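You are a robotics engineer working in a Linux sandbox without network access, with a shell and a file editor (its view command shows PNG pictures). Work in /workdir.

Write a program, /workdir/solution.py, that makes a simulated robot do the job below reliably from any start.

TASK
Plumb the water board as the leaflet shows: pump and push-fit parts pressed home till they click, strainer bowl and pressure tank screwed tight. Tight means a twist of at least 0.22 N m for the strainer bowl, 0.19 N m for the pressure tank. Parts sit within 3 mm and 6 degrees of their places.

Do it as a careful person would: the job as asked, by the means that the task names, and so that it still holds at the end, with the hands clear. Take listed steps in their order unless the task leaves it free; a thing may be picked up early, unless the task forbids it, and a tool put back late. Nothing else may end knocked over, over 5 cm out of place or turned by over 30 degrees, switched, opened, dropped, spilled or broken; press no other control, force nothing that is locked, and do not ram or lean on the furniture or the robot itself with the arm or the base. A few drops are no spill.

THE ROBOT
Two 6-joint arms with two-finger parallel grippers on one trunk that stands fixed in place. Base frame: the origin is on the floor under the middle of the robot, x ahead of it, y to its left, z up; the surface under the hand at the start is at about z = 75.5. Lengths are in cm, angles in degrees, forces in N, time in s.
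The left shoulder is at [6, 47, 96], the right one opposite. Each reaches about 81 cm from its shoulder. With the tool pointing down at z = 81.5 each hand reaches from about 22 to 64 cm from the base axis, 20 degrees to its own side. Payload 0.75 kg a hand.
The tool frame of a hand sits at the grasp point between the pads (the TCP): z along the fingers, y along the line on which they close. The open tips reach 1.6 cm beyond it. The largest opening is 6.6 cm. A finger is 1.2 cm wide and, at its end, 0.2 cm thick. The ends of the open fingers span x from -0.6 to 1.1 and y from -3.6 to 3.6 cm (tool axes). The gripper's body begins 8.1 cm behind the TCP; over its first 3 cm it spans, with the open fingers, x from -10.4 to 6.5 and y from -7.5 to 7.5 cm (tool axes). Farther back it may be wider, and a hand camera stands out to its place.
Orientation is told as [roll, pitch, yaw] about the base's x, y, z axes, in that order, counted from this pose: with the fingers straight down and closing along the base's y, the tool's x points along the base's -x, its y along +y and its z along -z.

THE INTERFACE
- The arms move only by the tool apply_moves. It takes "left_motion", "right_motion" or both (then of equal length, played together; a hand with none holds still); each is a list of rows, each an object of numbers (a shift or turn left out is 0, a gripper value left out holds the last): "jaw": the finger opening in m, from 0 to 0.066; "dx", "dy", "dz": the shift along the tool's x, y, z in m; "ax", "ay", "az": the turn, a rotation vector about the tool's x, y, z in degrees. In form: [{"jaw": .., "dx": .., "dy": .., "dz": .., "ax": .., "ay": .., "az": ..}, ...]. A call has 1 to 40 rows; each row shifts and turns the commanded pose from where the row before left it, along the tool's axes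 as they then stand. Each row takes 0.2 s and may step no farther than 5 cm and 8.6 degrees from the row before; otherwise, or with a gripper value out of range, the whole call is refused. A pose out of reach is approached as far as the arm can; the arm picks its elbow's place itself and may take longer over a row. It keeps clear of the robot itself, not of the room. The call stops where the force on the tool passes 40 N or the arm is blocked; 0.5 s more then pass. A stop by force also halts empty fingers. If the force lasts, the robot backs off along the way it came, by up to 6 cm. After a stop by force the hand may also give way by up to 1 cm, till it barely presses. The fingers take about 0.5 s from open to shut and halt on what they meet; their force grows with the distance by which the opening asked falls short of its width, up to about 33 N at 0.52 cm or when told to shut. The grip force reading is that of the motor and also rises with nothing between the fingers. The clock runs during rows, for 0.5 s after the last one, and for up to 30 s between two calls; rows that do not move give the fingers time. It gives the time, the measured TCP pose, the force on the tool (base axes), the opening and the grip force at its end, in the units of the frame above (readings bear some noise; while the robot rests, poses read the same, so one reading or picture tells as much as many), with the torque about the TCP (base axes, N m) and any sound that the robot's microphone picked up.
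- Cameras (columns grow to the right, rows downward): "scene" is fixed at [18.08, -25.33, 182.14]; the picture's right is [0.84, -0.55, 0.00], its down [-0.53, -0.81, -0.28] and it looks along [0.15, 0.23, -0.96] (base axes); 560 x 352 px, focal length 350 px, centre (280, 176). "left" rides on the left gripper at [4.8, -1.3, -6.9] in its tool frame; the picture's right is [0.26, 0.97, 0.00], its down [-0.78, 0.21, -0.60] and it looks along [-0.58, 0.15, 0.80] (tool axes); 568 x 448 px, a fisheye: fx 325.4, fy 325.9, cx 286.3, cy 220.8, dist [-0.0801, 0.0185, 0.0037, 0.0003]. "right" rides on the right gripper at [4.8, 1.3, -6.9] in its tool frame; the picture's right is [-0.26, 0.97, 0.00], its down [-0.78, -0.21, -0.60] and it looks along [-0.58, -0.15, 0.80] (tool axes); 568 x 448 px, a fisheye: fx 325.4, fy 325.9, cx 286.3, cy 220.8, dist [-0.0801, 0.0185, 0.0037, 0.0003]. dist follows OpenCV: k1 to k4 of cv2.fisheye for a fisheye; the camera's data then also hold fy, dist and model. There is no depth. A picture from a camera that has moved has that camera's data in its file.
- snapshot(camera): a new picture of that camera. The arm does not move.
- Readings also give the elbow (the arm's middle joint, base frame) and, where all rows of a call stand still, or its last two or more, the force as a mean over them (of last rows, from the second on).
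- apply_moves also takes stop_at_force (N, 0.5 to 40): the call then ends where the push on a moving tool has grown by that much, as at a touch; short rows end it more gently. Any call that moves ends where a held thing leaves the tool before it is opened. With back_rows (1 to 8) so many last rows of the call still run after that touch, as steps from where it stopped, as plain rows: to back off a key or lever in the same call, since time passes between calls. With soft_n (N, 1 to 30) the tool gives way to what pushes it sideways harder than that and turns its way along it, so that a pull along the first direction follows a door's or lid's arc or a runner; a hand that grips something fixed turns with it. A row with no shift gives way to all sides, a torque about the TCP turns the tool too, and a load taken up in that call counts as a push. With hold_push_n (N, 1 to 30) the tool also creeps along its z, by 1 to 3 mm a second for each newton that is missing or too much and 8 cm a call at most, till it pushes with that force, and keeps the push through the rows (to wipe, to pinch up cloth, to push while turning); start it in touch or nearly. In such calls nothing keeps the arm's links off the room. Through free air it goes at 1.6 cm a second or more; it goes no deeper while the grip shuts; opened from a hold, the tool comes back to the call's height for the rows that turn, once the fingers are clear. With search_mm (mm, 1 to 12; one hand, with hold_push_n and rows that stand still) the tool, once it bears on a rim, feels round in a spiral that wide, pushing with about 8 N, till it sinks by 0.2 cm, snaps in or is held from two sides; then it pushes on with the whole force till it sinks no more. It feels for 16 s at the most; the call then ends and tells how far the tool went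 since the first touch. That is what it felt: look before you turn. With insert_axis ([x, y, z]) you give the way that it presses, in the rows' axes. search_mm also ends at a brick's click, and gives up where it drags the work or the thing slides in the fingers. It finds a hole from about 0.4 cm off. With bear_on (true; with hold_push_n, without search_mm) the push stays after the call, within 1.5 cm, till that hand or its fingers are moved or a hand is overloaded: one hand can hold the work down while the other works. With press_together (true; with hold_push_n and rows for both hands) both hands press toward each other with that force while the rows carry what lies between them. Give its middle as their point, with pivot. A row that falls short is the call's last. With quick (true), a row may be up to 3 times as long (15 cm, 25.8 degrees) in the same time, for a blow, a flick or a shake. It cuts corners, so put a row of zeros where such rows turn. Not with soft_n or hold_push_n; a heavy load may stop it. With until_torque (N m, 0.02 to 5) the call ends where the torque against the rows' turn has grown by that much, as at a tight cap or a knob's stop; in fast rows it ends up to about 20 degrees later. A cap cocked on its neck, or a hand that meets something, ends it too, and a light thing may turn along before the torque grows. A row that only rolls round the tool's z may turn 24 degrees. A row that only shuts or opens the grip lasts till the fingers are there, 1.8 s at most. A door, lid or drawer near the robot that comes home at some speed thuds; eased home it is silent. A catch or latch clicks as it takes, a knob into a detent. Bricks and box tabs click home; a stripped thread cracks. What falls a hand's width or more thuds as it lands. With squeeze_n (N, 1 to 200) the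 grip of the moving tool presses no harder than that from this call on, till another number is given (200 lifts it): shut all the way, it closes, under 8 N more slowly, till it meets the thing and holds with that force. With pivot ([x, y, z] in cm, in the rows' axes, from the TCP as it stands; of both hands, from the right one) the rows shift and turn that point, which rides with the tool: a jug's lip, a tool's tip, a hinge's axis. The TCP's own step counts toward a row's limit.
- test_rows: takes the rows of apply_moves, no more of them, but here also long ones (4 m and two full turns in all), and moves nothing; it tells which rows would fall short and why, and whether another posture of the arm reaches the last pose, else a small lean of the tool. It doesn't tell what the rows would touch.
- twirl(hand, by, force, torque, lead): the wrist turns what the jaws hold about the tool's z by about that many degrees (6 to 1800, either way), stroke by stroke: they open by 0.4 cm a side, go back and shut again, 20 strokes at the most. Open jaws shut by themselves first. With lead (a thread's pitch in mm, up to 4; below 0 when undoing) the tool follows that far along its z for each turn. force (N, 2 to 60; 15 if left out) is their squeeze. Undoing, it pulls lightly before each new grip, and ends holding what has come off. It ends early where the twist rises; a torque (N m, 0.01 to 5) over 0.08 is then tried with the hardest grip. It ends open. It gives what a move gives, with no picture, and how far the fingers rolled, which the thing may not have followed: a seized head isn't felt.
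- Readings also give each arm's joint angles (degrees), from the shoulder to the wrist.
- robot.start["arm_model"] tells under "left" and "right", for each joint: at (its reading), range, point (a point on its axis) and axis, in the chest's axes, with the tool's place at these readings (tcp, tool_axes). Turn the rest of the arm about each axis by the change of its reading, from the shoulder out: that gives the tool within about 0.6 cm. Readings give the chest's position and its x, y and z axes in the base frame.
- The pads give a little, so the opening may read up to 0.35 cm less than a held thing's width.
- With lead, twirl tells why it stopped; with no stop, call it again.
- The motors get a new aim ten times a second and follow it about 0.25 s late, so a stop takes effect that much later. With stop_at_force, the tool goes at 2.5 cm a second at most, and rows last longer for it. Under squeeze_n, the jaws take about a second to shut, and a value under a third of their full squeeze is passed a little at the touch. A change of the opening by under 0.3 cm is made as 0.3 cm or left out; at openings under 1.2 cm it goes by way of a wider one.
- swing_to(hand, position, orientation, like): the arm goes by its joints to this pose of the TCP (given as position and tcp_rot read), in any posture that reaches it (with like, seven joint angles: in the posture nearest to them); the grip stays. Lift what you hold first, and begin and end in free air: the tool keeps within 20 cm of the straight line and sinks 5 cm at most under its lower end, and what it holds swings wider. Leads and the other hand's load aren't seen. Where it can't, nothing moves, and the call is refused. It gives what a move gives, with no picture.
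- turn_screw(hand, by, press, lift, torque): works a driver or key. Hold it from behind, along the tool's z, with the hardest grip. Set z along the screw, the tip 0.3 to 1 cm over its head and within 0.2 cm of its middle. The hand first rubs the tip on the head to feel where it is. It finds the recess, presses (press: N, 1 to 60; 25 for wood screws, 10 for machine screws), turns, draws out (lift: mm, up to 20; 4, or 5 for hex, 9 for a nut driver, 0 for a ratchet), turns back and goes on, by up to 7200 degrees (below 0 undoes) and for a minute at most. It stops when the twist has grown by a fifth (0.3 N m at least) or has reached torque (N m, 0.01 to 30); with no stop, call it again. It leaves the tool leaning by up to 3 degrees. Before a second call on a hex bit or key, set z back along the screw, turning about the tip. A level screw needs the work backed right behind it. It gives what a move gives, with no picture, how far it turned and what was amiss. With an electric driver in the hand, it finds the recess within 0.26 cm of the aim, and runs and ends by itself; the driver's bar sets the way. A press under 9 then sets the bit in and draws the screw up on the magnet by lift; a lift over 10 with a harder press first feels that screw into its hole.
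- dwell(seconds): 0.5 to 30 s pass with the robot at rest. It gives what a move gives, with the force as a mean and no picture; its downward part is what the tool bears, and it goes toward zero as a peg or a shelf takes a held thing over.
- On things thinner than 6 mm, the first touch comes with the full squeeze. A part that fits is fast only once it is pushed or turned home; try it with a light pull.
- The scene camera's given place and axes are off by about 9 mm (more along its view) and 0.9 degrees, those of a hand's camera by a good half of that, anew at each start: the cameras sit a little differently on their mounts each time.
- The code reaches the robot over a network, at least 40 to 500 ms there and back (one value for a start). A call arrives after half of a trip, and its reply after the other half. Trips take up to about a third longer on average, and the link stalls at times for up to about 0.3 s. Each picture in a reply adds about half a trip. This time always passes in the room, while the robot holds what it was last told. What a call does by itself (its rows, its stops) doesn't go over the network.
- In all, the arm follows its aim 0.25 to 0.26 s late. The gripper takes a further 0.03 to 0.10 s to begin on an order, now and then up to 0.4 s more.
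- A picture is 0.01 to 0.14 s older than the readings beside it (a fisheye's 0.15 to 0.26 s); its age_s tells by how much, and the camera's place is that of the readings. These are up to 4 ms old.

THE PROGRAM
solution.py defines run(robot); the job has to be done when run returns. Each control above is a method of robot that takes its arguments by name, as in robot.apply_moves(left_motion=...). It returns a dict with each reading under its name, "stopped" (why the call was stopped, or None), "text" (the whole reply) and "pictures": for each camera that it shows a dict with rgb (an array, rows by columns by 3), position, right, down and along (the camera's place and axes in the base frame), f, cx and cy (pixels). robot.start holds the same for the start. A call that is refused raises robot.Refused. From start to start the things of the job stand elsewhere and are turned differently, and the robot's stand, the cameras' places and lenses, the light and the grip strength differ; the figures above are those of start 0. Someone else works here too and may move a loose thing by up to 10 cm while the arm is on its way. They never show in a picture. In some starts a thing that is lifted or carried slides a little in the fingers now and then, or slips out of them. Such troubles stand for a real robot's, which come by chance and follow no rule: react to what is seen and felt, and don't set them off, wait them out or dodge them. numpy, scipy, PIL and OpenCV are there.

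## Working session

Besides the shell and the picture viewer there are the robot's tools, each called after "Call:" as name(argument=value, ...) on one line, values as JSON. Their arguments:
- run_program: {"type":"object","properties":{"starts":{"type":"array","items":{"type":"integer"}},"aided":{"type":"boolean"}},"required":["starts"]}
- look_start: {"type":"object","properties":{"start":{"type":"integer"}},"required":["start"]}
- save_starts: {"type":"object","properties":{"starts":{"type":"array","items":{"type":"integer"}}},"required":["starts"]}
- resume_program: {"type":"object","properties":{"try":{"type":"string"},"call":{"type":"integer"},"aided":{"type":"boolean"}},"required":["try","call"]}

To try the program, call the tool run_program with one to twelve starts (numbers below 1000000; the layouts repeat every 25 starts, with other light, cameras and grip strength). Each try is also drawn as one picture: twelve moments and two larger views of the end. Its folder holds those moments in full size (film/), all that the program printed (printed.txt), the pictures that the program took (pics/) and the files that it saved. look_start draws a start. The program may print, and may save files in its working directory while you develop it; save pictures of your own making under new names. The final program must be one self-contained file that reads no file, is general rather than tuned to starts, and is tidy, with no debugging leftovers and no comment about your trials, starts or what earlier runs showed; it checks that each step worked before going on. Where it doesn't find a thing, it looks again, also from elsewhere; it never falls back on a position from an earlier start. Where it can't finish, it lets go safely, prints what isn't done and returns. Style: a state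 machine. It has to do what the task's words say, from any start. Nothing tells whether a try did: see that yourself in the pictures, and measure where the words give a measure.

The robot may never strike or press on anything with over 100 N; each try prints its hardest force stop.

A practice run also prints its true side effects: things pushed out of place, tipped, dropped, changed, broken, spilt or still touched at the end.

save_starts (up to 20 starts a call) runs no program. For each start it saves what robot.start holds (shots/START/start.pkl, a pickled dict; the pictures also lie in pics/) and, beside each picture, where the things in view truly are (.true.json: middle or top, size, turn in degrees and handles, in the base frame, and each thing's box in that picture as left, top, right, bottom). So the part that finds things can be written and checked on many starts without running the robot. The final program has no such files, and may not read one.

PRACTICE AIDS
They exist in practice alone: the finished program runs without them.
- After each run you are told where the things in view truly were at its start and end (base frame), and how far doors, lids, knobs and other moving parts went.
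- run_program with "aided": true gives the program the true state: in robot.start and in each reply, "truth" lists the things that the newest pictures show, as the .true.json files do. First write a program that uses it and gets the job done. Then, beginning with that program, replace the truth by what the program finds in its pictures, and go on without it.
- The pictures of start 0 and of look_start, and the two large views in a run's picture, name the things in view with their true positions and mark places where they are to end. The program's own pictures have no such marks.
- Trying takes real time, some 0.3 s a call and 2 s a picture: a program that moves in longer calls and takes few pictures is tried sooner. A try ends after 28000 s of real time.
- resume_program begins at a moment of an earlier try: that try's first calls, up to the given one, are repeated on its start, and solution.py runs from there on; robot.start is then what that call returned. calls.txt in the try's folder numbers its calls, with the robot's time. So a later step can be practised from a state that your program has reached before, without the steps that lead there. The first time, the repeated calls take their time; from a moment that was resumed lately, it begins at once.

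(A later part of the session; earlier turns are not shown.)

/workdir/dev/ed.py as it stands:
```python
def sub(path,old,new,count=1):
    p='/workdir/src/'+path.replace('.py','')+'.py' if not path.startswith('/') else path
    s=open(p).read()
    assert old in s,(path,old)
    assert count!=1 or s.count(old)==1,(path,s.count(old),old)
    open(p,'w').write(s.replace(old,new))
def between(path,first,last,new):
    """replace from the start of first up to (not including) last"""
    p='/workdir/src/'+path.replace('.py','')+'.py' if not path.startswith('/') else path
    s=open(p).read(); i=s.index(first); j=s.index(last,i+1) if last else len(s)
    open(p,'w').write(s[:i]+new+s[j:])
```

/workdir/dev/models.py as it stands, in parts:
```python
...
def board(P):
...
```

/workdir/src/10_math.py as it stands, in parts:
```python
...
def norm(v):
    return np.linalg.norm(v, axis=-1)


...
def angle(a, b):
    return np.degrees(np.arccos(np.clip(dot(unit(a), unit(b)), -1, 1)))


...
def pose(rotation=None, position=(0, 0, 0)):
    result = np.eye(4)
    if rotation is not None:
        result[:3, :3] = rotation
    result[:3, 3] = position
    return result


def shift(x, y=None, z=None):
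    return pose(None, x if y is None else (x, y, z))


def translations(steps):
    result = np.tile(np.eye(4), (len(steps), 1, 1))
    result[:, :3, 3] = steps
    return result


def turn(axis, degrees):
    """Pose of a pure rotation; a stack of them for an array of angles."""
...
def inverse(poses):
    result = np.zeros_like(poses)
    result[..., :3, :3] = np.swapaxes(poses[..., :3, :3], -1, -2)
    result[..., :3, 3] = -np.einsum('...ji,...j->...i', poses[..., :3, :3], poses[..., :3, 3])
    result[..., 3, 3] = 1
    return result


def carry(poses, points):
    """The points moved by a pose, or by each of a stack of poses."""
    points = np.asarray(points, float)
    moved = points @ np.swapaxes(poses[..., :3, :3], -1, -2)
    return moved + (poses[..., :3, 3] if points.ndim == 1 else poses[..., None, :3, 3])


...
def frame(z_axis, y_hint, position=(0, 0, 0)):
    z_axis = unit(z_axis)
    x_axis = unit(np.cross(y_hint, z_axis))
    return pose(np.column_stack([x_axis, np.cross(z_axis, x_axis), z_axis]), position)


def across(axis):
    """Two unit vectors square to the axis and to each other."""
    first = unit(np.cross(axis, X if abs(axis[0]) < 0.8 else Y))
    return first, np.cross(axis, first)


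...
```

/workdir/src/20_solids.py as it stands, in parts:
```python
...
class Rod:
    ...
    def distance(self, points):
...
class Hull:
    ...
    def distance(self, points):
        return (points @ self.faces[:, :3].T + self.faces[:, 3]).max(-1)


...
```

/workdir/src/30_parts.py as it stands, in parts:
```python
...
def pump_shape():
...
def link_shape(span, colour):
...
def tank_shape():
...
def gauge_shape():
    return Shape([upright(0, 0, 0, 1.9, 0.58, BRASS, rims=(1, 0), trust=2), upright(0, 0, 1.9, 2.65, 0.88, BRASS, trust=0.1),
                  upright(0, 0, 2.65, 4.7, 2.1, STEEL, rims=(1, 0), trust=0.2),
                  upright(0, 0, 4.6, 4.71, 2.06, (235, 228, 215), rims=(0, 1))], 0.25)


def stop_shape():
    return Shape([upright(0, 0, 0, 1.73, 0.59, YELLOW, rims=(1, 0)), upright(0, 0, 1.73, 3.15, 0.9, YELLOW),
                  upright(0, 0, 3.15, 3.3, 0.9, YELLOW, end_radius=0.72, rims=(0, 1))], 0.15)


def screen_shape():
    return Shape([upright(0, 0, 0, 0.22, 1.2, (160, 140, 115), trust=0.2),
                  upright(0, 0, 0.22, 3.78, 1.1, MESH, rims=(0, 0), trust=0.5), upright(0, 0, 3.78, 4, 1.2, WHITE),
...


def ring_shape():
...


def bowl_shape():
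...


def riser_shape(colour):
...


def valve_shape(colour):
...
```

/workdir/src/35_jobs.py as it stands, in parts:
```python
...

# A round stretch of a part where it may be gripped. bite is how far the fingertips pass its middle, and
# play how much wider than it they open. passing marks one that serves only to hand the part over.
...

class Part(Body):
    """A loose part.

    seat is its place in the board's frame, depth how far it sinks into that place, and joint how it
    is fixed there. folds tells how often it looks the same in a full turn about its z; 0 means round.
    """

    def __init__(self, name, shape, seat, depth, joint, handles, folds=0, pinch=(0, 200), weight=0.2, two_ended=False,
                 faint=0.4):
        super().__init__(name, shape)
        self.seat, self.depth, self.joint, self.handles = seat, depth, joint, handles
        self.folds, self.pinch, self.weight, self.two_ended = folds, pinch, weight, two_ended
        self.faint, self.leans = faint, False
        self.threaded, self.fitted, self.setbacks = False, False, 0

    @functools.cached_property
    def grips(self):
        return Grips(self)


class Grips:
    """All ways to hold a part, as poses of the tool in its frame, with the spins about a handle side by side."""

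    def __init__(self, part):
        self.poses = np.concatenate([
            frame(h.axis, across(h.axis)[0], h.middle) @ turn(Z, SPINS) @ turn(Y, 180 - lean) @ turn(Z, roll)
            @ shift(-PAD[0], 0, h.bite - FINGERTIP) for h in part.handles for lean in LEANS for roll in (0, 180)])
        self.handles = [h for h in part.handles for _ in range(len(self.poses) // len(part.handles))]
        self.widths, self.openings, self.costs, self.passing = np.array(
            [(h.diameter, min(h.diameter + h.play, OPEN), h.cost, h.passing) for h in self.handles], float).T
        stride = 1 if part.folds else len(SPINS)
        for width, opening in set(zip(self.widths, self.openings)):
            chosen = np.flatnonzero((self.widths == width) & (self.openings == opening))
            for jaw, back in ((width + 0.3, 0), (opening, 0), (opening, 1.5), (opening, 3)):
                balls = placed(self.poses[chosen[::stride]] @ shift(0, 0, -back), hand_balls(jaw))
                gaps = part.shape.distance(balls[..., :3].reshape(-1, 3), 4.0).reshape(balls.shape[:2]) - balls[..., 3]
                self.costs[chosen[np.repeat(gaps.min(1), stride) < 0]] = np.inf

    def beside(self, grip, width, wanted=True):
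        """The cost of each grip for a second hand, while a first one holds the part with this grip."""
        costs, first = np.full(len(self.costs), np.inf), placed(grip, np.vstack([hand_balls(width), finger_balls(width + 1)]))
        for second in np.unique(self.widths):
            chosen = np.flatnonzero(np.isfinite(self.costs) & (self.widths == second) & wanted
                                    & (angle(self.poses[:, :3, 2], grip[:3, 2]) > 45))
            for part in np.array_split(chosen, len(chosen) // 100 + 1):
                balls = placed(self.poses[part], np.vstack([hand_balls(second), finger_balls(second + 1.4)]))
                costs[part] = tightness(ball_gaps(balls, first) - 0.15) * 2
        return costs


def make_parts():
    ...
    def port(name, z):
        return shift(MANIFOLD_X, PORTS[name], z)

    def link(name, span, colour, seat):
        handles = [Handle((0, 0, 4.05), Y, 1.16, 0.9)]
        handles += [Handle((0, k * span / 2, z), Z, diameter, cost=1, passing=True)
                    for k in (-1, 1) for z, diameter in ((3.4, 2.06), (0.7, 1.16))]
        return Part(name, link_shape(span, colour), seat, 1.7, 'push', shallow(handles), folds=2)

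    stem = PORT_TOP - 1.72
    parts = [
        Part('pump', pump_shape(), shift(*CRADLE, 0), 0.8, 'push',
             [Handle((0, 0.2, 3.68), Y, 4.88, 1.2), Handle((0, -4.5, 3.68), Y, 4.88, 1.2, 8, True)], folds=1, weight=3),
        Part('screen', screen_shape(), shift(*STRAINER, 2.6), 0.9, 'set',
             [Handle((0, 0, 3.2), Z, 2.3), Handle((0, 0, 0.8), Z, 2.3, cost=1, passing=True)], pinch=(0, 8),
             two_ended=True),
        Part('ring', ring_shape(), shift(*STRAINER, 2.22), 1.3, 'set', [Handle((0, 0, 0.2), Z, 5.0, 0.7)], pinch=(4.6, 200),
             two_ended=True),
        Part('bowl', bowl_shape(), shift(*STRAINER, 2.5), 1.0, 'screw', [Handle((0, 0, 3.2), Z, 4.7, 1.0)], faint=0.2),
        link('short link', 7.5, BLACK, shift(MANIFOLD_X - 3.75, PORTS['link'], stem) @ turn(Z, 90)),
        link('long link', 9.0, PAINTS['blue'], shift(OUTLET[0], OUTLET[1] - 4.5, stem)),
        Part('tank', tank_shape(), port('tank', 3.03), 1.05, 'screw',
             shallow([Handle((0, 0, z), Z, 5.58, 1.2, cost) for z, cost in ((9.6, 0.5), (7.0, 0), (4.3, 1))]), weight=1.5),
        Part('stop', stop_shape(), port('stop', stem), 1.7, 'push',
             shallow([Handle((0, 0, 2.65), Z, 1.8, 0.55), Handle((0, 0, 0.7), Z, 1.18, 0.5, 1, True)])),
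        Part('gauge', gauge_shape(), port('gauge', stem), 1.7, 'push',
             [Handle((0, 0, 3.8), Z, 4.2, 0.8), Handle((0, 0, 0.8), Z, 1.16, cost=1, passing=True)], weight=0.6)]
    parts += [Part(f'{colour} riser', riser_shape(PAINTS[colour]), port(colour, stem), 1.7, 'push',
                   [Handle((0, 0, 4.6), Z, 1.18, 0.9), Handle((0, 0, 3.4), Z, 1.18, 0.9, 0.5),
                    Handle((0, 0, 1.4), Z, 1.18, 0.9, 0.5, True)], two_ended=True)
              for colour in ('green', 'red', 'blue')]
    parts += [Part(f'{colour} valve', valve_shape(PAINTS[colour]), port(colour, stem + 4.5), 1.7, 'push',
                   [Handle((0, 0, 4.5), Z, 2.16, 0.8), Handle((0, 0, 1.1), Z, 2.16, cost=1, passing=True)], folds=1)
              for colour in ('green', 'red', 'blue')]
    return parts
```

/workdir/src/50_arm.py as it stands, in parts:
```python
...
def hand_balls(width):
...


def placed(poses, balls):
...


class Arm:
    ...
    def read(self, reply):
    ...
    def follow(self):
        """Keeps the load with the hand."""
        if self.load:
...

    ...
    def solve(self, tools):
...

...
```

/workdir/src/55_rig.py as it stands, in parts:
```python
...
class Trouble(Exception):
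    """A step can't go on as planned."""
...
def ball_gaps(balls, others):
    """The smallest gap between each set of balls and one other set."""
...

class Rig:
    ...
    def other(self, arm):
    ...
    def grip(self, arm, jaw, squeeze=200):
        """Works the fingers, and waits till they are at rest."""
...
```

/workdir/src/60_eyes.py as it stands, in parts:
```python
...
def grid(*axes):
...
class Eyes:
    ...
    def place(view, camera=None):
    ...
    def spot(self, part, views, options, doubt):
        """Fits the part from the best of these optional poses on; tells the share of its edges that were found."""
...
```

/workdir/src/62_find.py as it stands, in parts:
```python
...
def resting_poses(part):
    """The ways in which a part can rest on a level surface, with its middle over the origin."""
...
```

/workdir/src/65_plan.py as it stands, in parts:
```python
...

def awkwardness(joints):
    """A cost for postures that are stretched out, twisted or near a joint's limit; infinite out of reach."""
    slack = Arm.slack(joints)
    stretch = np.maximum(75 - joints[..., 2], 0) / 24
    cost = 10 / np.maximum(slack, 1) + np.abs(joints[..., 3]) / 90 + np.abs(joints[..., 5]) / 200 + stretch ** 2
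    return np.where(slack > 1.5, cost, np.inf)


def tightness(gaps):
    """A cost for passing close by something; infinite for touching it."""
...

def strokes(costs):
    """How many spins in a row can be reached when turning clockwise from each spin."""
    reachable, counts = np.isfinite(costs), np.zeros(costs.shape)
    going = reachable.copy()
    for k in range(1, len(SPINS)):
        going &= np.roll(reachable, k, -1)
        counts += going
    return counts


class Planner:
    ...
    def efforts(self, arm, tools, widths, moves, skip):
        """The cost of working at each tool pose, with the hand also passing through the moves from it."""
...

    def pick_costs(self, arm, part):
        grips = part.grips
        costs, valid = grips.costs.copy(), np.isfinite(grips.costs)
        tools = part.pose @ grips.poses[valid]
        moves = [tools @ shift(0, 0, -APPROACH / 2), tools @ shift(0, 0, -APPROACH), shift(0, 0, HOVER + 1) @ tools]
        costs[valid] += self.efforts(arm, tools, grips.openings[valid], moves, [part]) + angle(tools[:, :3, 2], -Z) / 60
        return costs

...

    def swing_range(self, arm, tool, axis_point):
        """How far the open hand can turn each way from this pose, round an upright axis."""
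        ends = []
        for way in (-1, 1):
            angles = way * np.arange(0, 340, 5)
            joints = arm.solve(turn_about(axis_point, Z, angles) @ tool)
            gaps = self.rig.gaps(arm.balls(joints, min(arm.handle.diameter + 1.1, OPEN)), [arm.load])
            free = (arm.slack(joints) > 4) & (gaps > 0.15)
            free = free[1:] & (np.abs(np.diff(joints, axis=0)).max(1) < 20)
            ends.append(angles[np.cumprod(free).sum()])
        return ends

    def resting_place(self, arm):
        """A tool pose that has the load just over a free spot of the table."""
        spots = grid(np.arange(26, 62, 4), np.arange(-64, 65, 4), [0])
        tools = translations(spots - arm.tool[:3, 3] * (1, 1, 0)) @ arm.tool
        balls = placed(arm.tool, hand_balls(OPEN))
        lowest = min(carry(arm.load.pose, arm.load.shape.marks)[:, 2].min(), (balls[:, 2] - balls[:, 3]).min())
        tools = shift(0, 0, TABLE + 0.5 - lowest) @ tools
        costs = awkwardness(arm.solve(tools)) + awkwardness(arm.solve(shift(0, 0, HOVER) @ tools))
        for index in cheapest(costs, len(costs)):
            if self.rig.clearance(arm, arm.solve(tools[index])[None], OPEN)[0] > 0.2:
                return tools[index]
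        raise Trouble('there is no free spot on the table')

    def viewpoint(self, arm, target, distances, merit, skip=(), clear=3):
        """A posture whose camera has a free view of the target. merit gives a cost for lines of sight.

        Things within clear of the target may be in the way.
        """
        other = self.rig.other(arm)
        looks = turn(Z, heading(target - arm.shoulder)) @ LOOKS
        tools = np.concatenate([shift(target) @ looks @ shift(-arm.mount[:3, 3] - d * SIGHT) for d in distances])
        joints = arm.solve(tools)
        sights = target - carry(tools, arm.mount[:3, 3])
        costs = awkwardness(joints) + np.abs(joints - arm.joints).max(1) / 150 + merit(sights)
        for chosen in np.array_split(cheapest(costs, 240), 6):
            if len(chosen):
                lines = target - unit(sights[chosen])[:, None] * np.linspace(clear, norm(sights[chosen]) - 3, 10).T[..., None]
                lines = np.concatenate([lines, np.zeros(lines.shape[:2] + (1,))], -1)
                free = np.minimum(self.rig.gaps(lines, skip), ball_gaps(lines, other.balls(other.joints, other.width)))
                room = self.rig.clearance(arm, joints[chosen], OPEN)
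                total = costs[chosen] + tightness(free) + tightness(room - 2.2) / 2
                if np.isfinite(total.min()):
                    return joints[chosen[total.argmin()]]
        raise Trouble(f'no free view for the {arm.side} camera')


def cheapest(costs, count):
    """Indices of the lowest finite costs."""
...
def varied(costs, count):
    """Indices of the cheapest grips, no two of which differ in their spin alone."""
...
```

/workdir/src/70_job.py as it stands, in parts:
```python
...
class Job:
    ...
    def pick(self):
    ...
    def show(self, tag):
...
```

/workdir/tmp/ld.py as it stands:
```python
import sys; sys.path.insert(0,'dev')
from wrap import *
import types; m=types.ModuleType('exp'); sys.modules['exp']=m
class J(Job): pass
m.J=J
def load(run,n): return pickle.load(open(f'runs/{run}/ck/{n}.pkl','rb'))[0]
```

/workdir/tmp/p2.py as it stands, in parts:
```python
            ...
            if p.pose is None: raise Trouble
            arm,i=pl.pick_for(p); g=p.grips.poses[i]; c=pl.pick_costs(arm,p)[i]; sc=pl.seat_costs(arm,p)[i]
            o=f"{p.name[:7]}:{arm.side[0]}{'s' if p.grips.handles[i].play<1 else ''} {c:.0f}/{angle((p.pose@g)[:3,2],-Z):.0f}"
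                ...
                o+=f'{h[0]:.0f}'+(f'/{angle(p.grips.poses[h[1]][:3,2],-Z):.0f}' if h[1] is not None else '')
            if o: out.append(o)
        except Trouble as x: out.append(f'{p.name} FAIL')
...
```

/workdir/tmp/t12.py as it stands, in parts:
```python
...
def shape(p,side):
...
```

```bash
cd /workdir && cat > tmp/e2.py <<'EOF'
import sys; sys.path.insert(0,'dev')
from ed import *
between('35_jobs','# A round stretch of a part','class Part(Body):','''FIX, PASS, SHIFT = range(3)              # what a grip is good for at best: fixing a part, handing it over, or moving it

# A round stretch of a part where it may be gripped. bite is how far the fingertips pass its middle, and play how
# much wider they open. In a tight spot the grip may slide along it, and close at a slant in the given range.
Handle = collections.namedtuple('Handle', 'middle axis diameter bite cost use slide slant play',
                                defaults=(0.7, 0, FIX, 0, (-4, 4), 1.4))
ASKEW, ENDWISE = (-30, 30), (75, 105)


def grip_poses(handle, spin, lean, roll, bite, slide=0, slant=0):
    """Poses of the tool in the part's frame. Each number may be an array."""
    def along(axis, lengths):
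        return translations(np.atleast_1d(lengths)[:, None] * axis)

    return (frame(handle.axis, across(handle.axis)[0], handle.middle) @ along(Z, slide) @ turn(Z, spin) @ turn(X, slant)
            @ turn(Y, 180 - lean) @ turn(Z, roll) @ shift(-PAD[0], 0, -FINGERTIP) @ along(Z, bite))


''')
between('35_jobs','    @functools.cached_property\n    def grips','    def beside(','''    @functools.cached_property
    def grips(self):
        """The grips that close squarely on the middle of a handle, with the spins about it side by side."""
        kinds = [(h, lean, roll) for h in self.handles if h.use != SHIFT for lean in LEANS for roll in (0, 180)]
        return Grips(self, np.concatenate([grip_poses(h, SPINS, lean, roll, h.bite) for h, lean, roll in kinds]),
                     [h for h, _, _ in kinds for _ in SPINS], 1 if self.folds else len(SPINS))

    def holds(self, width, handle):
        """Whether fingers that stop at this width have the handle between them."""
        return max(0.4 * handle.diameter, self.pinch[0] + 0.05) < width < handle.diameter + 0.4


class Grips:
    """Ways to hold a part, as poses of the tool in its frame. Runs of stride grips differ by a spin that doesn't show."""

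    def __init__(self, part, poses, handles, stride=1):
        self.poses, self.handles, self.stride = poses, handles, stride
        self.widths, self.openings, self.costs, self.uses = np.array(
            [(h.diameter, min(h.diameter + h.play, OPEN), h.cost, h.use) for h in handles], float).reshape(-1, 4).T
        for width, opening in set(zip(self.widths, self.openings)):
            chosen = np.flatnonzero((self.widths == width) & (self.openings == opening))
            for jaw, back in ((width + 0.3, 0), (opening, 0), (opening, 1.5), (opening, 3)):
                balls = placed(self.poses[chosen[::stride]] @ shift(0, 0, -back), hand_balls(jaw))
                gaps = part.shape.distance(balls[..., :3].reshape(-1, 3), 4.0).reshape(balls.shape[:2]) - balls[..., 3]
                self.costs[chosen[np.repeat(gaps.min(1), stride) < 0]] = np.inf

''')
between('35_jobs','    def link(name, span','    stem = PORT_TOP','''    def link(name, span, colour, seat):
        handles = [Handle((0, 0, 4.05), Y, 1.16, 0.9, slide=span / 2 - 2.9, slant=ASKEW)]
        for y in (-span / 2, span / 2):
            handles += [Handle((0, y, 3.2), Z, 2.06, 0.7, 1, PASS, 1.0, (-15, 15)),
                        Handle((0, y, 0.7), Z, 1.16, 0.7, 1, PASS, 0.3, ASKEW),
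                        Handle((0, y - np.sign(y), 4.05), Y, 2.06, 0.7, 1, SHIFT, 0.8, (-15, 15))]
        return Part(name, link_shape(span, colour), seat, 1.7, 'push', handles, folds=2)

''')
between('35_jobs','    parts = [\n','    return parts','''    parts = [
        Part('pump', pump_shape(), shift(*CRADLE, 0), 0.8, 'push',
             [Handle((0, 0.2, 3.68), Y, 4.88, 1.2, slide=0.5), Handle((0, -4.5, 3.68), Y, 4.88, 1.2, 8, SHIFT, 2)],
             folds=1, weight=3),
        Part('screen', screen_shape(), shift(*STRAINER, 2.6), 0.9, 'set',
             [Handle((0, 0, 3.2), Z, 2.3, slide=0.4), Handle((0, 0, 0.8), Z, 2.3, 0.7, 1, PASS, 0.4),
              Handle((0, 0, 2), Z, 4.0, 0.7, 2, SHIFT, 0, ENDWISE)], pinch=(0, 8), two_ended=True),
        Part('ring', ring_shape(), shift(*STRAINER, 2.22), 1.3, 'set', [Handle((0, 0, 0.2), Z, 5.0, 0.7)], pinch=(4.6, 200),
             two_ended=True),
        Part('bowl', bowl_shape(), shift(*STRAINER, 2.5), 1.0, 'screw', [Handle((0, 0, 3.2), Z, 4.7, 1.0, slide=0.5)],
             faint=0.2),
        link('short link', 7.5, BLACK, shift(MANIFOLD_X - 3.75, PORTS['link'], stem) @ turn(Z, 90)),
        link('long link', 9.0, PAINTS['blue'], shift(OUTLET[0], OUTLET[1] - 4.5, stem)),
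        Part('tank', tank_shape(), port('tank', 3.03), 1.05, 'screw',
             [Handle((0, 0, z), Z, 5.58, 1.2, cost, slide=0.7) for z, cost in ((9.3, 0.5), (7.0, 0), (4.5, 1))]
             + [Handle((0, 0, 0.5), Z, 1.56, 0.9, 8, SHIFT, 0, (-10, 10)),
                Handle((0, 0, 12.95), Z, 0.84, 0.9, 9, SHIFT, 0, (-10, 10))], weight=1.5),
        Part('stop', stop_shape(), port('stop', stem), 1.7, 'push',
             [Handle((0, 0, 2.65), Z, 1.8, 0.55, slant=(-15, 15)), Handle((0, 0, 0.7), Z, 1.18, 0.5, 1, PASS, 0.2, ASKEW),
              Handle((0, 0, 1.65), Z, 3.3, 0.55, 2, SHIFT, 0, ENDWISE)]),
        Part('gauge', gauge_shape(), port('gauge', stem), 1.7, 'push',
             [Handle((0, 0, 3.8), Z, 4.2, 0.8, slide=0.3), Handle((0, 0, 0.8), Z, 1.16, 0.7, 1, PASS, 0.3)], weight=0.6)]
    parts += [Part(f'{colour} riser', riser_shape(PAINTS[colour]), port(colour, stem), 1.7, 'push',
                   [Handle((0, 0, 4.6), Z, 1.18, 0.9, slide=0.8), Handle((0, 0, 3.4), Z, 1.18, 0.9, 0.5, slant=ASKEW),
                    Handle((0, 0, 1.4), Z, 1.18, 0.9, 0.5, PASS, 0.8)], two_ended=True)
              for colour in ('green', 'red', 'blue')]
    parts += [Part(f'{colour} valve', valve_shape(PAINTS[colour]), port(colour, stem + 4.5), 1.7, 'push',
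                   [Handle((0, 0, 4.5), Z, 2.16, 0.8, slide=0.4), Handle((0, 0, 1.1), Z, 2.16, 0.7, 1, PASS, 0.4)], folds=1)
              for colour in ('green', 'red', 'blue')]
''')
between('65_plan','    def pick_costs(self','    def swing_range(','''    def pick_costs(self, arm, part, grips):
        costs, valid = grips.costs.copy(), np.isfinite(grips.costs)
        tools = part.pose @ grips.poses[valid]
        moves = [tools @ shift(0, 0, -APPROACH / 2), tools @ shift(0, 0, -APPROACH), shift(0, 0, HOVER + 1) @ tools]
        costs[valid] += self.efforts(arm, tools, grips.openings[valid], moves, [part]) + angle(tools[:, :3, 2], -Z) / 60
        return costs

    @staticmethod
    def odd_grips(arm, part):
        """Grips within reach that are shallow, slanted or off a handle's middle, for a part in a tight spot."""
        random, count, poses, handles = np.random.default_rng(part.setbacks), 40000, [], []
        for handle in part.handles:
            spin, lean, roll, bite, slide, slant = random.uniform(
                (0, 0, 0, 0.25, -handle.slide, handle.slant[0]), (360, 180, 2, handle.bite, handle.slide, handle.slant[1]),
                (count, 6)).T
            grips = grip_poses(handle, spin, lean, 180 * np.floor(roll), bite, slide, slant)
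            tools = part.pose @ grips
            for k in np.flatnonzero((tools[:, 2, 2] < -0.3) & np.isfinite(awkwardness(arm.solve(tools))))[:1500]:
                skew = 5 * round(abs(slant[k] - np.mean(handle.slant)) / 5)
                width = handle.diameter / np.cos(np.radians(skew)) + 1.1 * np.tan(np.radians(skew))
                poses.append(grips[k])
                handles.append(handle._replace(diameter=width, cost=handle.cost + 1 + skew / 12 + 1.5 * (handle.bite - bite[k]),
                                               use=SHIFT if skew > 5 else handle.use, play=0.8))
        return Grips(part, np.reshape(poses, (-1, 4, 4)), handles)

    def fixing_costs(self, arm, part, grips, widths):
        """The cost of fixing the part with each grip, at each of the spins that its seat allows."""
        spins = np.arange(part.folds) * 360 / part.folds if part.folds else SPINS
        seats = self.board.pose @ part.seat @ turn(Z, spins)
        tools = (seats @ grips[:, None]).reshape(-1, 4, 4)
        moves = [tools @ shift(0, 0, -APPROACH / 2), shift(0, 0, part.depth + HOVER) @ tools]
        widths = np.minimum(np.repeat(widths, len(seats)) + 0.8, OPEN)
        costs = self.efforts(arm, tools, widths, moves, [part]).reshape(len(grips), len(seats))
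        if part.joint == 'screw':
            counts = strokes(costs)
            costs = np.where(counts >= 3, costs + 50 / (counts + 1), np.inf)
        lean = angle(grips[:, :3, 2], -Z)[:, None]
        return costs + (lean / 35) ** 2 + (lean / 55) ** 8, seats

    def seat_costs(self, part):
        """For each arm, the cost of fixing the part with each of its grips."""
        grips, result = part.grips, {}
        for arm in self.rig.arms:
            costs = np.where(grips.uses == FIX, grips.costs, np.inf)[::grips.stride]
            valid = np.flatnonzero(np.isfinite(costs))
            chosen = valid * grips.stride
            costs[valid] += self.fixing_costs(arm, part, grips.poses[chosen], grips.widths[chosen])[0].min(1)
            result[arm] = np.repeat(costs, grips.stride)
        return result

    def ways_on(self, arm, part, grip, handle, seats):
        """Yields the ways to go on from a grip, the simplest first. Each comes after the least that it can cost."""
        yield 0
        if handle.use == FIX:
            costs, places = self.fixing_costs(arm, part, grip[None], [handle.diameter])
            yield Way(costs.min(), 'fix', places[costs.argmin()], None)
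        if handle.use != SHIFT:
            yield HANDING + 4
            yield self.passing(arm, part, grip, handle.diameter, seats[self.rig.other(arm)] + HANDING)
        yield LAYING + 6
        yield self.resting_place(arm, part, grip, handle.diameter, seats)
        if handle.use != SHIFT:
            yield 2 * HANDING + 8
            costs = np.full(len(seats[arm]), np.inf)
            for index in cheapest(seats[arm], 3):
                back = part.grips.beside(part.grips.poses[index], part.grips.widths[index])
                costs = np.minimum(costs, part.grips.costs + back + seats[arm][index])
            yield self.passing(arm, part, grip, handle.diameter, costs + 2 * HANDING)

    def way_on(self, *held, limit=np.inf, depth=4):
        """The cheapest way on, if there is one under the limit among the first few kinds."""
        best = Way(limit, None, None, None)
        for way in self.ways_on(*held):
            if isinstance(way, Way):
                best = min(best, way, key=lambda each: each.cost)
            elif way >= best.cost or (depth := depth - 1) < 0:
                break
        return best

    def pick_for(self, part):
        """The arm, the grip and the handle to pick the part up with, minding what has to follow."""
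        seats, picks, best = self.seat_costs(part), [], (np.inf, None, None, None)
        for arm in self.rig.arms:
            costs = self.pick_costs(arm, part, part.grips)
            index = (costs + seats[arm]).argmin()
            if costs[index] + seats[arm][index] < best[0]:
                best = costs[index] + seats[arm][index], arm, part.grips, index
            picks += [(costs[k], arm, part.grips, k) for k in varied(costs, 30)]
        if min([pick[0] for pick in picks], default=np.inf) > 7:
            for arm in self.rig.arms:
                grips = self.odd_grips(arm, part)
                costs = self.pick_costs(arm, part, grips)
                picks += [(costs[k], arm, grips, k) for use in (FIX, PASS, SHIFT)
                          for k in cheapest(np.where(grips.uses == use, costs, np.inf), 3)]
        for rank, (cost, arm, grips, index) in enumerate(sorted(picks, key=lambda pick: pick[0])):
            way = self.way_on(arm, part, grips.poses[index], grips.handles[index], seats, limit=best[0] - cost,
                              depth=4 if rank < 4 else 2)
            if way.kind:
                best = cost + way.cost, arm, grips, index
        if best[1] is None:
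            raise Trouble(f'no grip on the {part.name} is in reach')
        _, arm, grips, index = best
        return arm, grips.poses[index], grips.handles[index]

    def passing(self, giver, part, grip, width, costs):
        """The best handover, given what each grip will cost the taker afterwards."""
        taker, grips, best = self.rig.other(giver), part.grips, Way(np.inf, None, None, None)
        costs = costs + grips.beside(grip, width, costs < costs.min() + 12)
        giving = awkwardness(giver.solve(TUMBLES @ grip))
        places, giving = TUMBLES[np.isfinite(giving)], giving[np.isfinite(giving)]
        for index in cheapest(costs, 25):
            tools = places @ grips.poses[index]
            taking = awkwardness(taker.solve(tools)) + awkwardness(taker.solve(tools @ shift(0, 0, -APPROACH)))
            total = costs[index] + giving + taking / 2
            for k in cheapest(np.where(total < best.cost, total, np.inf), 3):
                first, second = (arm.balls(arm.solve(tool), width) for arm, tool in ((giver, places[k] @ grip), (taker, tools[k])))
                if self.rig.gaps(np.vstack([first, second]), [part]) > 1.5 and ball_gaps(first[-8:], second[-8:]) > 1:
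                    best = Way(total[k], 'pass', places[k], index)
                    break
        return best

''')
between('65_plan','    def resting_place(self','    def viewpoint(','''    def resting_place(self, arm, part, grip, width, seats):
        """The best place on the table or the board to lay the part down, for a better grip afterwards."""
        rig, grips, best = self.rig, part.grips, Way(np.inf, None, None, None)
        spots = carry(self.board.pose, grid(np.arange(-16, 17, 3), np.arange(-54, 55, 3), [0]))
        spots[:, 2] = np.where(self.board.distance(spots - Z, 1.0) < 0, BOARD_TOP, TABLE)
        spots = spots[rig.gaps(np.c_[spots + 2 * Z, np.zeros(len(spots))][:, None], [part]) > 1.9]
        moves = (translations(spots)[:, None] @ turn(Z, np.arange(0, 360, 30))).reshape(-1, 4, 4)
        for rest in resting_poses(part):
            rests = rest @ turn(Z, np.arange(part.folds) * 360 / part.folds if part.folds else SPINS)
            rest = rests[floor_gaps(rests @ grip, width + 1).argmax()]
            if floor_gaps(rest @ grip, width + 1) < -0.3 or carry(rest, part.shape.middle)[2] > 5:
                continue
            places = moves @ rest
            costs = LAYING + awkwardness(arm.solve(places @ grip))
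            places, costs = places[np.isfinite(costs)], costs[np.isfinite(costs)]
            again = 30 + np.minimum(*(norm(places[:, :2, 3] - each.shoulder[:2] - (32, 20 * each.sign)) for each in rig.arms)) / 8
            for taker in rig.arms:
                taking = seats[taker] + tightness(floor_gaps(rest @ grips.poses, grips.openings.max()))
                for index in cheapest(taking, 24):
                    again = np.minimum(again, taking[index] + awkwardness(taker.solve(places @ grips.poses[index])))
            for k in cheapest(np.where(costs + again < best.cost, costs + again, np.inf), 150):
                marks = carry(places[k], part.shape.marks)
                under = np.c_[marks[:, :2], np.full(len(marks), BOARD_TOP - 1)]
                room = min(rig.gaps(np.c_[marks + 2 * Z, np.zeros(len(marks))], [part]) - 1.4,
                           rig.gaps(arm.balls(arm.solve(shift(Z) @ places[k] @ grip), width + 1), [part]))
                if room > 0.4 and np.ptp((self.board.distance(under, 1.0) < 0) * 1) == 0:
                    best = Way(costs[k] + again[k], 'lay', places[k], None)
                    break
        return best

''')
sub('65_plan','''

def awkwardness(''','''HANDING, LAYING = 9, 12                  # the cost of a handover, and of laying a part down

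# A way to go on with a held part: where the part is to be brought, and with which grip the other hand takes it there.
Way = collections.namedtuple('Way', 'cost kind place index')


def awkwardness(''')
sub('65_plan','''def strokes(costs):''','''def floor_gaps(tools, width):
    """How high the hand stays over the level z = 0."""
    balls = placed(tools, hand_balls(width))
    return (balls[..., 2] - balls[..., 3]).min(-1)


def strokes(costs):''')
EOF
python3 tmp/e2.py; python3 - <<'EOF'
s=open('/workdir/tmp/p2.py').read()
i=s.index("            arm,i=pl.pick_for(p)"); j=s.index("            if o: out.append(o)")
s=s[:i]+'''            arm,g,h=pl.pick_for(p); c=pl.pick_costs(arm,p,Grips(p,g[None],[h]))[0]; w=pl.way_on(arm,p,g,h,pl.seat_costs(p))
            gap=rig.gaps(arm.balls(arm.solve(p.pose@g),min(h.diameter+h.play,OPEN)),[p])
            o=f"{p.name[:7]}:{arm.side[0]}{'*' if h.play<1 else ''}{'FPS'[h.use]} d{h.diameter:.1f} {c:.0f}/{angle((p.pose@g)[:3,2],-Z):.0f} g{gap:.2f} {w.kind}{w.cost:.0f}"
            if w.kind=='fix':
                o+=f'/{angle(g[:3,2],-Z):.0f}'
                if w.cost+c<12: o=None
            if w.kind=='pass': o+=f'/{angle(p.grips.poses[w.index][:3,2],-Z):.0f}'
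            if w.kind=='lay': o+=f'@{carry(inverse(e.board.pose),w.place[:3,3])[:2].round()}t{angle(w.place[:3,2],Z):.0f}'
'''+s[j:]
open('/workdir/tmp/p2.py','w').write(s)
EOF
(python3 tmp/p2.py 'range(12)' > tmp/o1 2>&1 &  python3 tmp/p2.py 'range(12,24)' > tmp/o2 2>&1; wait); cat tmp/o1 tmp/o2
```

```text
0 [43. -0.] t12 tank:rF d5.6 4/21 g0.84 lay24@[  5. -48.]t90 | stop:lP d1.2 4/1 g0.45 pass17/10
1 [53. -0.] t9 stop:l*F d1.8 7/28 g0.15 lay19@[-16.   3.]t0 | gauge:l*F d4.2 6/47 g2.11 lay24@[-16.  -6.]t0
2 [53. -5.] t10 short link FAIL | stop:lP d1.2 5/10 g0.33 pass17/20 | gauge:lF d4.2 1/2 g2.00 lay20@[-16.  12.]t0
3 [ 48. -15.] t10 screen FAIL | long li:rP d1.2 5/3 g0.29 pass15/36 | tank:rF d5.6 3/23 g0.84 lay24@[ -1. -45.]t90 | stop:lP d1.2 4/1 g0.38 pass17/10
4 [48.  1.] t13 short l:rP d1.2 7/39 g0.22 pass15/28 | long li:r*P d1.3 10/26 g0.22 pass14/10 | stop:l*P d1.3 10/20 g0.14 pass18/20
5 [ 48. -14.] t9 long li:rP d1.2 5/8 g0.24 pass15/28 | tank:rF d5.6 6/26 g0.26 lay23@[  2. -39.]t90 | gauge:lF d4.2 2/32 g2.85 lay17@[-16.   6.]t0
6 [44. 10.] t9 stop FAIL
7 [54.  9.] t9 short l:rP d2.1 6/40 g0.61 pass15/28 | tank:r*S d1.6 19/56 g0.13 lay27@[-19. -39.]t90 | stop:lP d1.2 4/1 g0.38 pass20/30
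8 [48. -0.] t12 tank:r*F d5.6 6/36 g0.68 lay22@[-19. -15.]t90 | stop:lP d1.2 4/1 g0.37 pass17/10
9 [49.  0.] t13 long li:r*P d1.2 8/31 g0.34 pass14/14 | tank:r*F d5.6 8/39 g0.55 lay22@[-19. -18.]t90 | stop:lP d1.2 4/8 g0.39 pass17/20
10 [48.  5.] t9 tank:rF d5.6 3/34 g1.14 lay24@[ -1. -44.]t90 | stop:lP d1.2 4/9 g0.36 pass17/20
11 [53. -0.] t9 short link FAIL | stop:lP d1.2 6/37 g0.34 pass17/20
12 [43.  0.] t14 short l:r*P d1.2 8/18 g0.31 pass14/28 | stop:lP d1.2 5/10 g0.33 pass18/10
13 [48.  5.] t11 short l:rF d1.2 7/41 g0.12 fix5/41 | tank:r*F d5.6 10/27 g0.12 lay23@[ -4. -45.]t90 | stop:l*P d1.3 12/27 g0.03 pass18/20
14 [48.  4.] t12 short link FAIL | tank:r*F d5.6 11/29 g0.19 lay23@[-10. -27.]t90 | stop:l*P d1.2 11/33 g0.08 pass18/20
15 [48.  0.] t14 short l:r*P d1.2 9/23 g0.40 pass15/28 | tank:r*F d5.6 7/28 g0.54 lay21@[-22. -33.]t90 | stop:lP d1.2 7/40 g0.19 pass17/20
16 [48. -0.] t12 long li:r*P d1.3 8/33 g0.35 pass14/10 | tank:r*F d5.6 8/38 g0.35 lay22@[-10. -45.]t90 | stop:lP d1.2 4/0 g0.40 pass17/10
17 [53. -0.] t11 short l:r*S d2.1 12/45 g0.09 lay18@[-16. -42.]t0 | long li:rP d1.2 4/0 g0.33 pass14/14 | tank FAIL | stop:lP d1.2 4/0 g0.40 pass18/20 | gauge:lF d4.2 1/0 g1.67 lay23@[-16.   9.]t0
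18 [ 48. -16.] t13 short l:rP d1.2 6/20 g0.20 pass24/130 | tank:r*F d5.6 7/42 g0.47 fix20/70 | stop FAIL | gauge:lF d4.2 1/0 g3.00 lay16@[-16.  18.]t0 | green r:lF d1.2 3/50 g1.54 fix10/50
19 [48.  5.] t11 tank:r*F d5.7 7/41 g0.53 lay24@[ -7. -39.]t90 | stop:lP d1.2 4/10 g0.34 pass17/20
20 [48.  5.] t14 short l:r*P d1.2 10/33 g0.08 pass14/28 | tank:r*F d5.7 10/30 g0.19 lay22@[-22. -42.]t90 | stop:lP d1.2 4/10 g0.34 pass17/20
21 [ 48. -15.] t8 tank:rF d5.6 5/44 g0.45 fix11/50 | stop:lP d1.2 6/10 g0.17 pass17/10 | gauge FAIL
22 [49.  5.] t13 short l:r*P d1.3 8/34 g0.29 pass14/28 | long li:rP d1.2 4/0 g0.33 pass14/0 | tank:r*S d0.8 13/22 g0.79 lay23@[-19. -51.]t90 | stop:l*P d1.2 12/20 g0.04 pass19/20
23 [54.  0.] t10 short l:r*P d1.2 11/33 g0.38 pass16/36 | stop FAIL | gauge:lF d4.2 1/3 g2.81 lay23@[-16.   9.]t0
```

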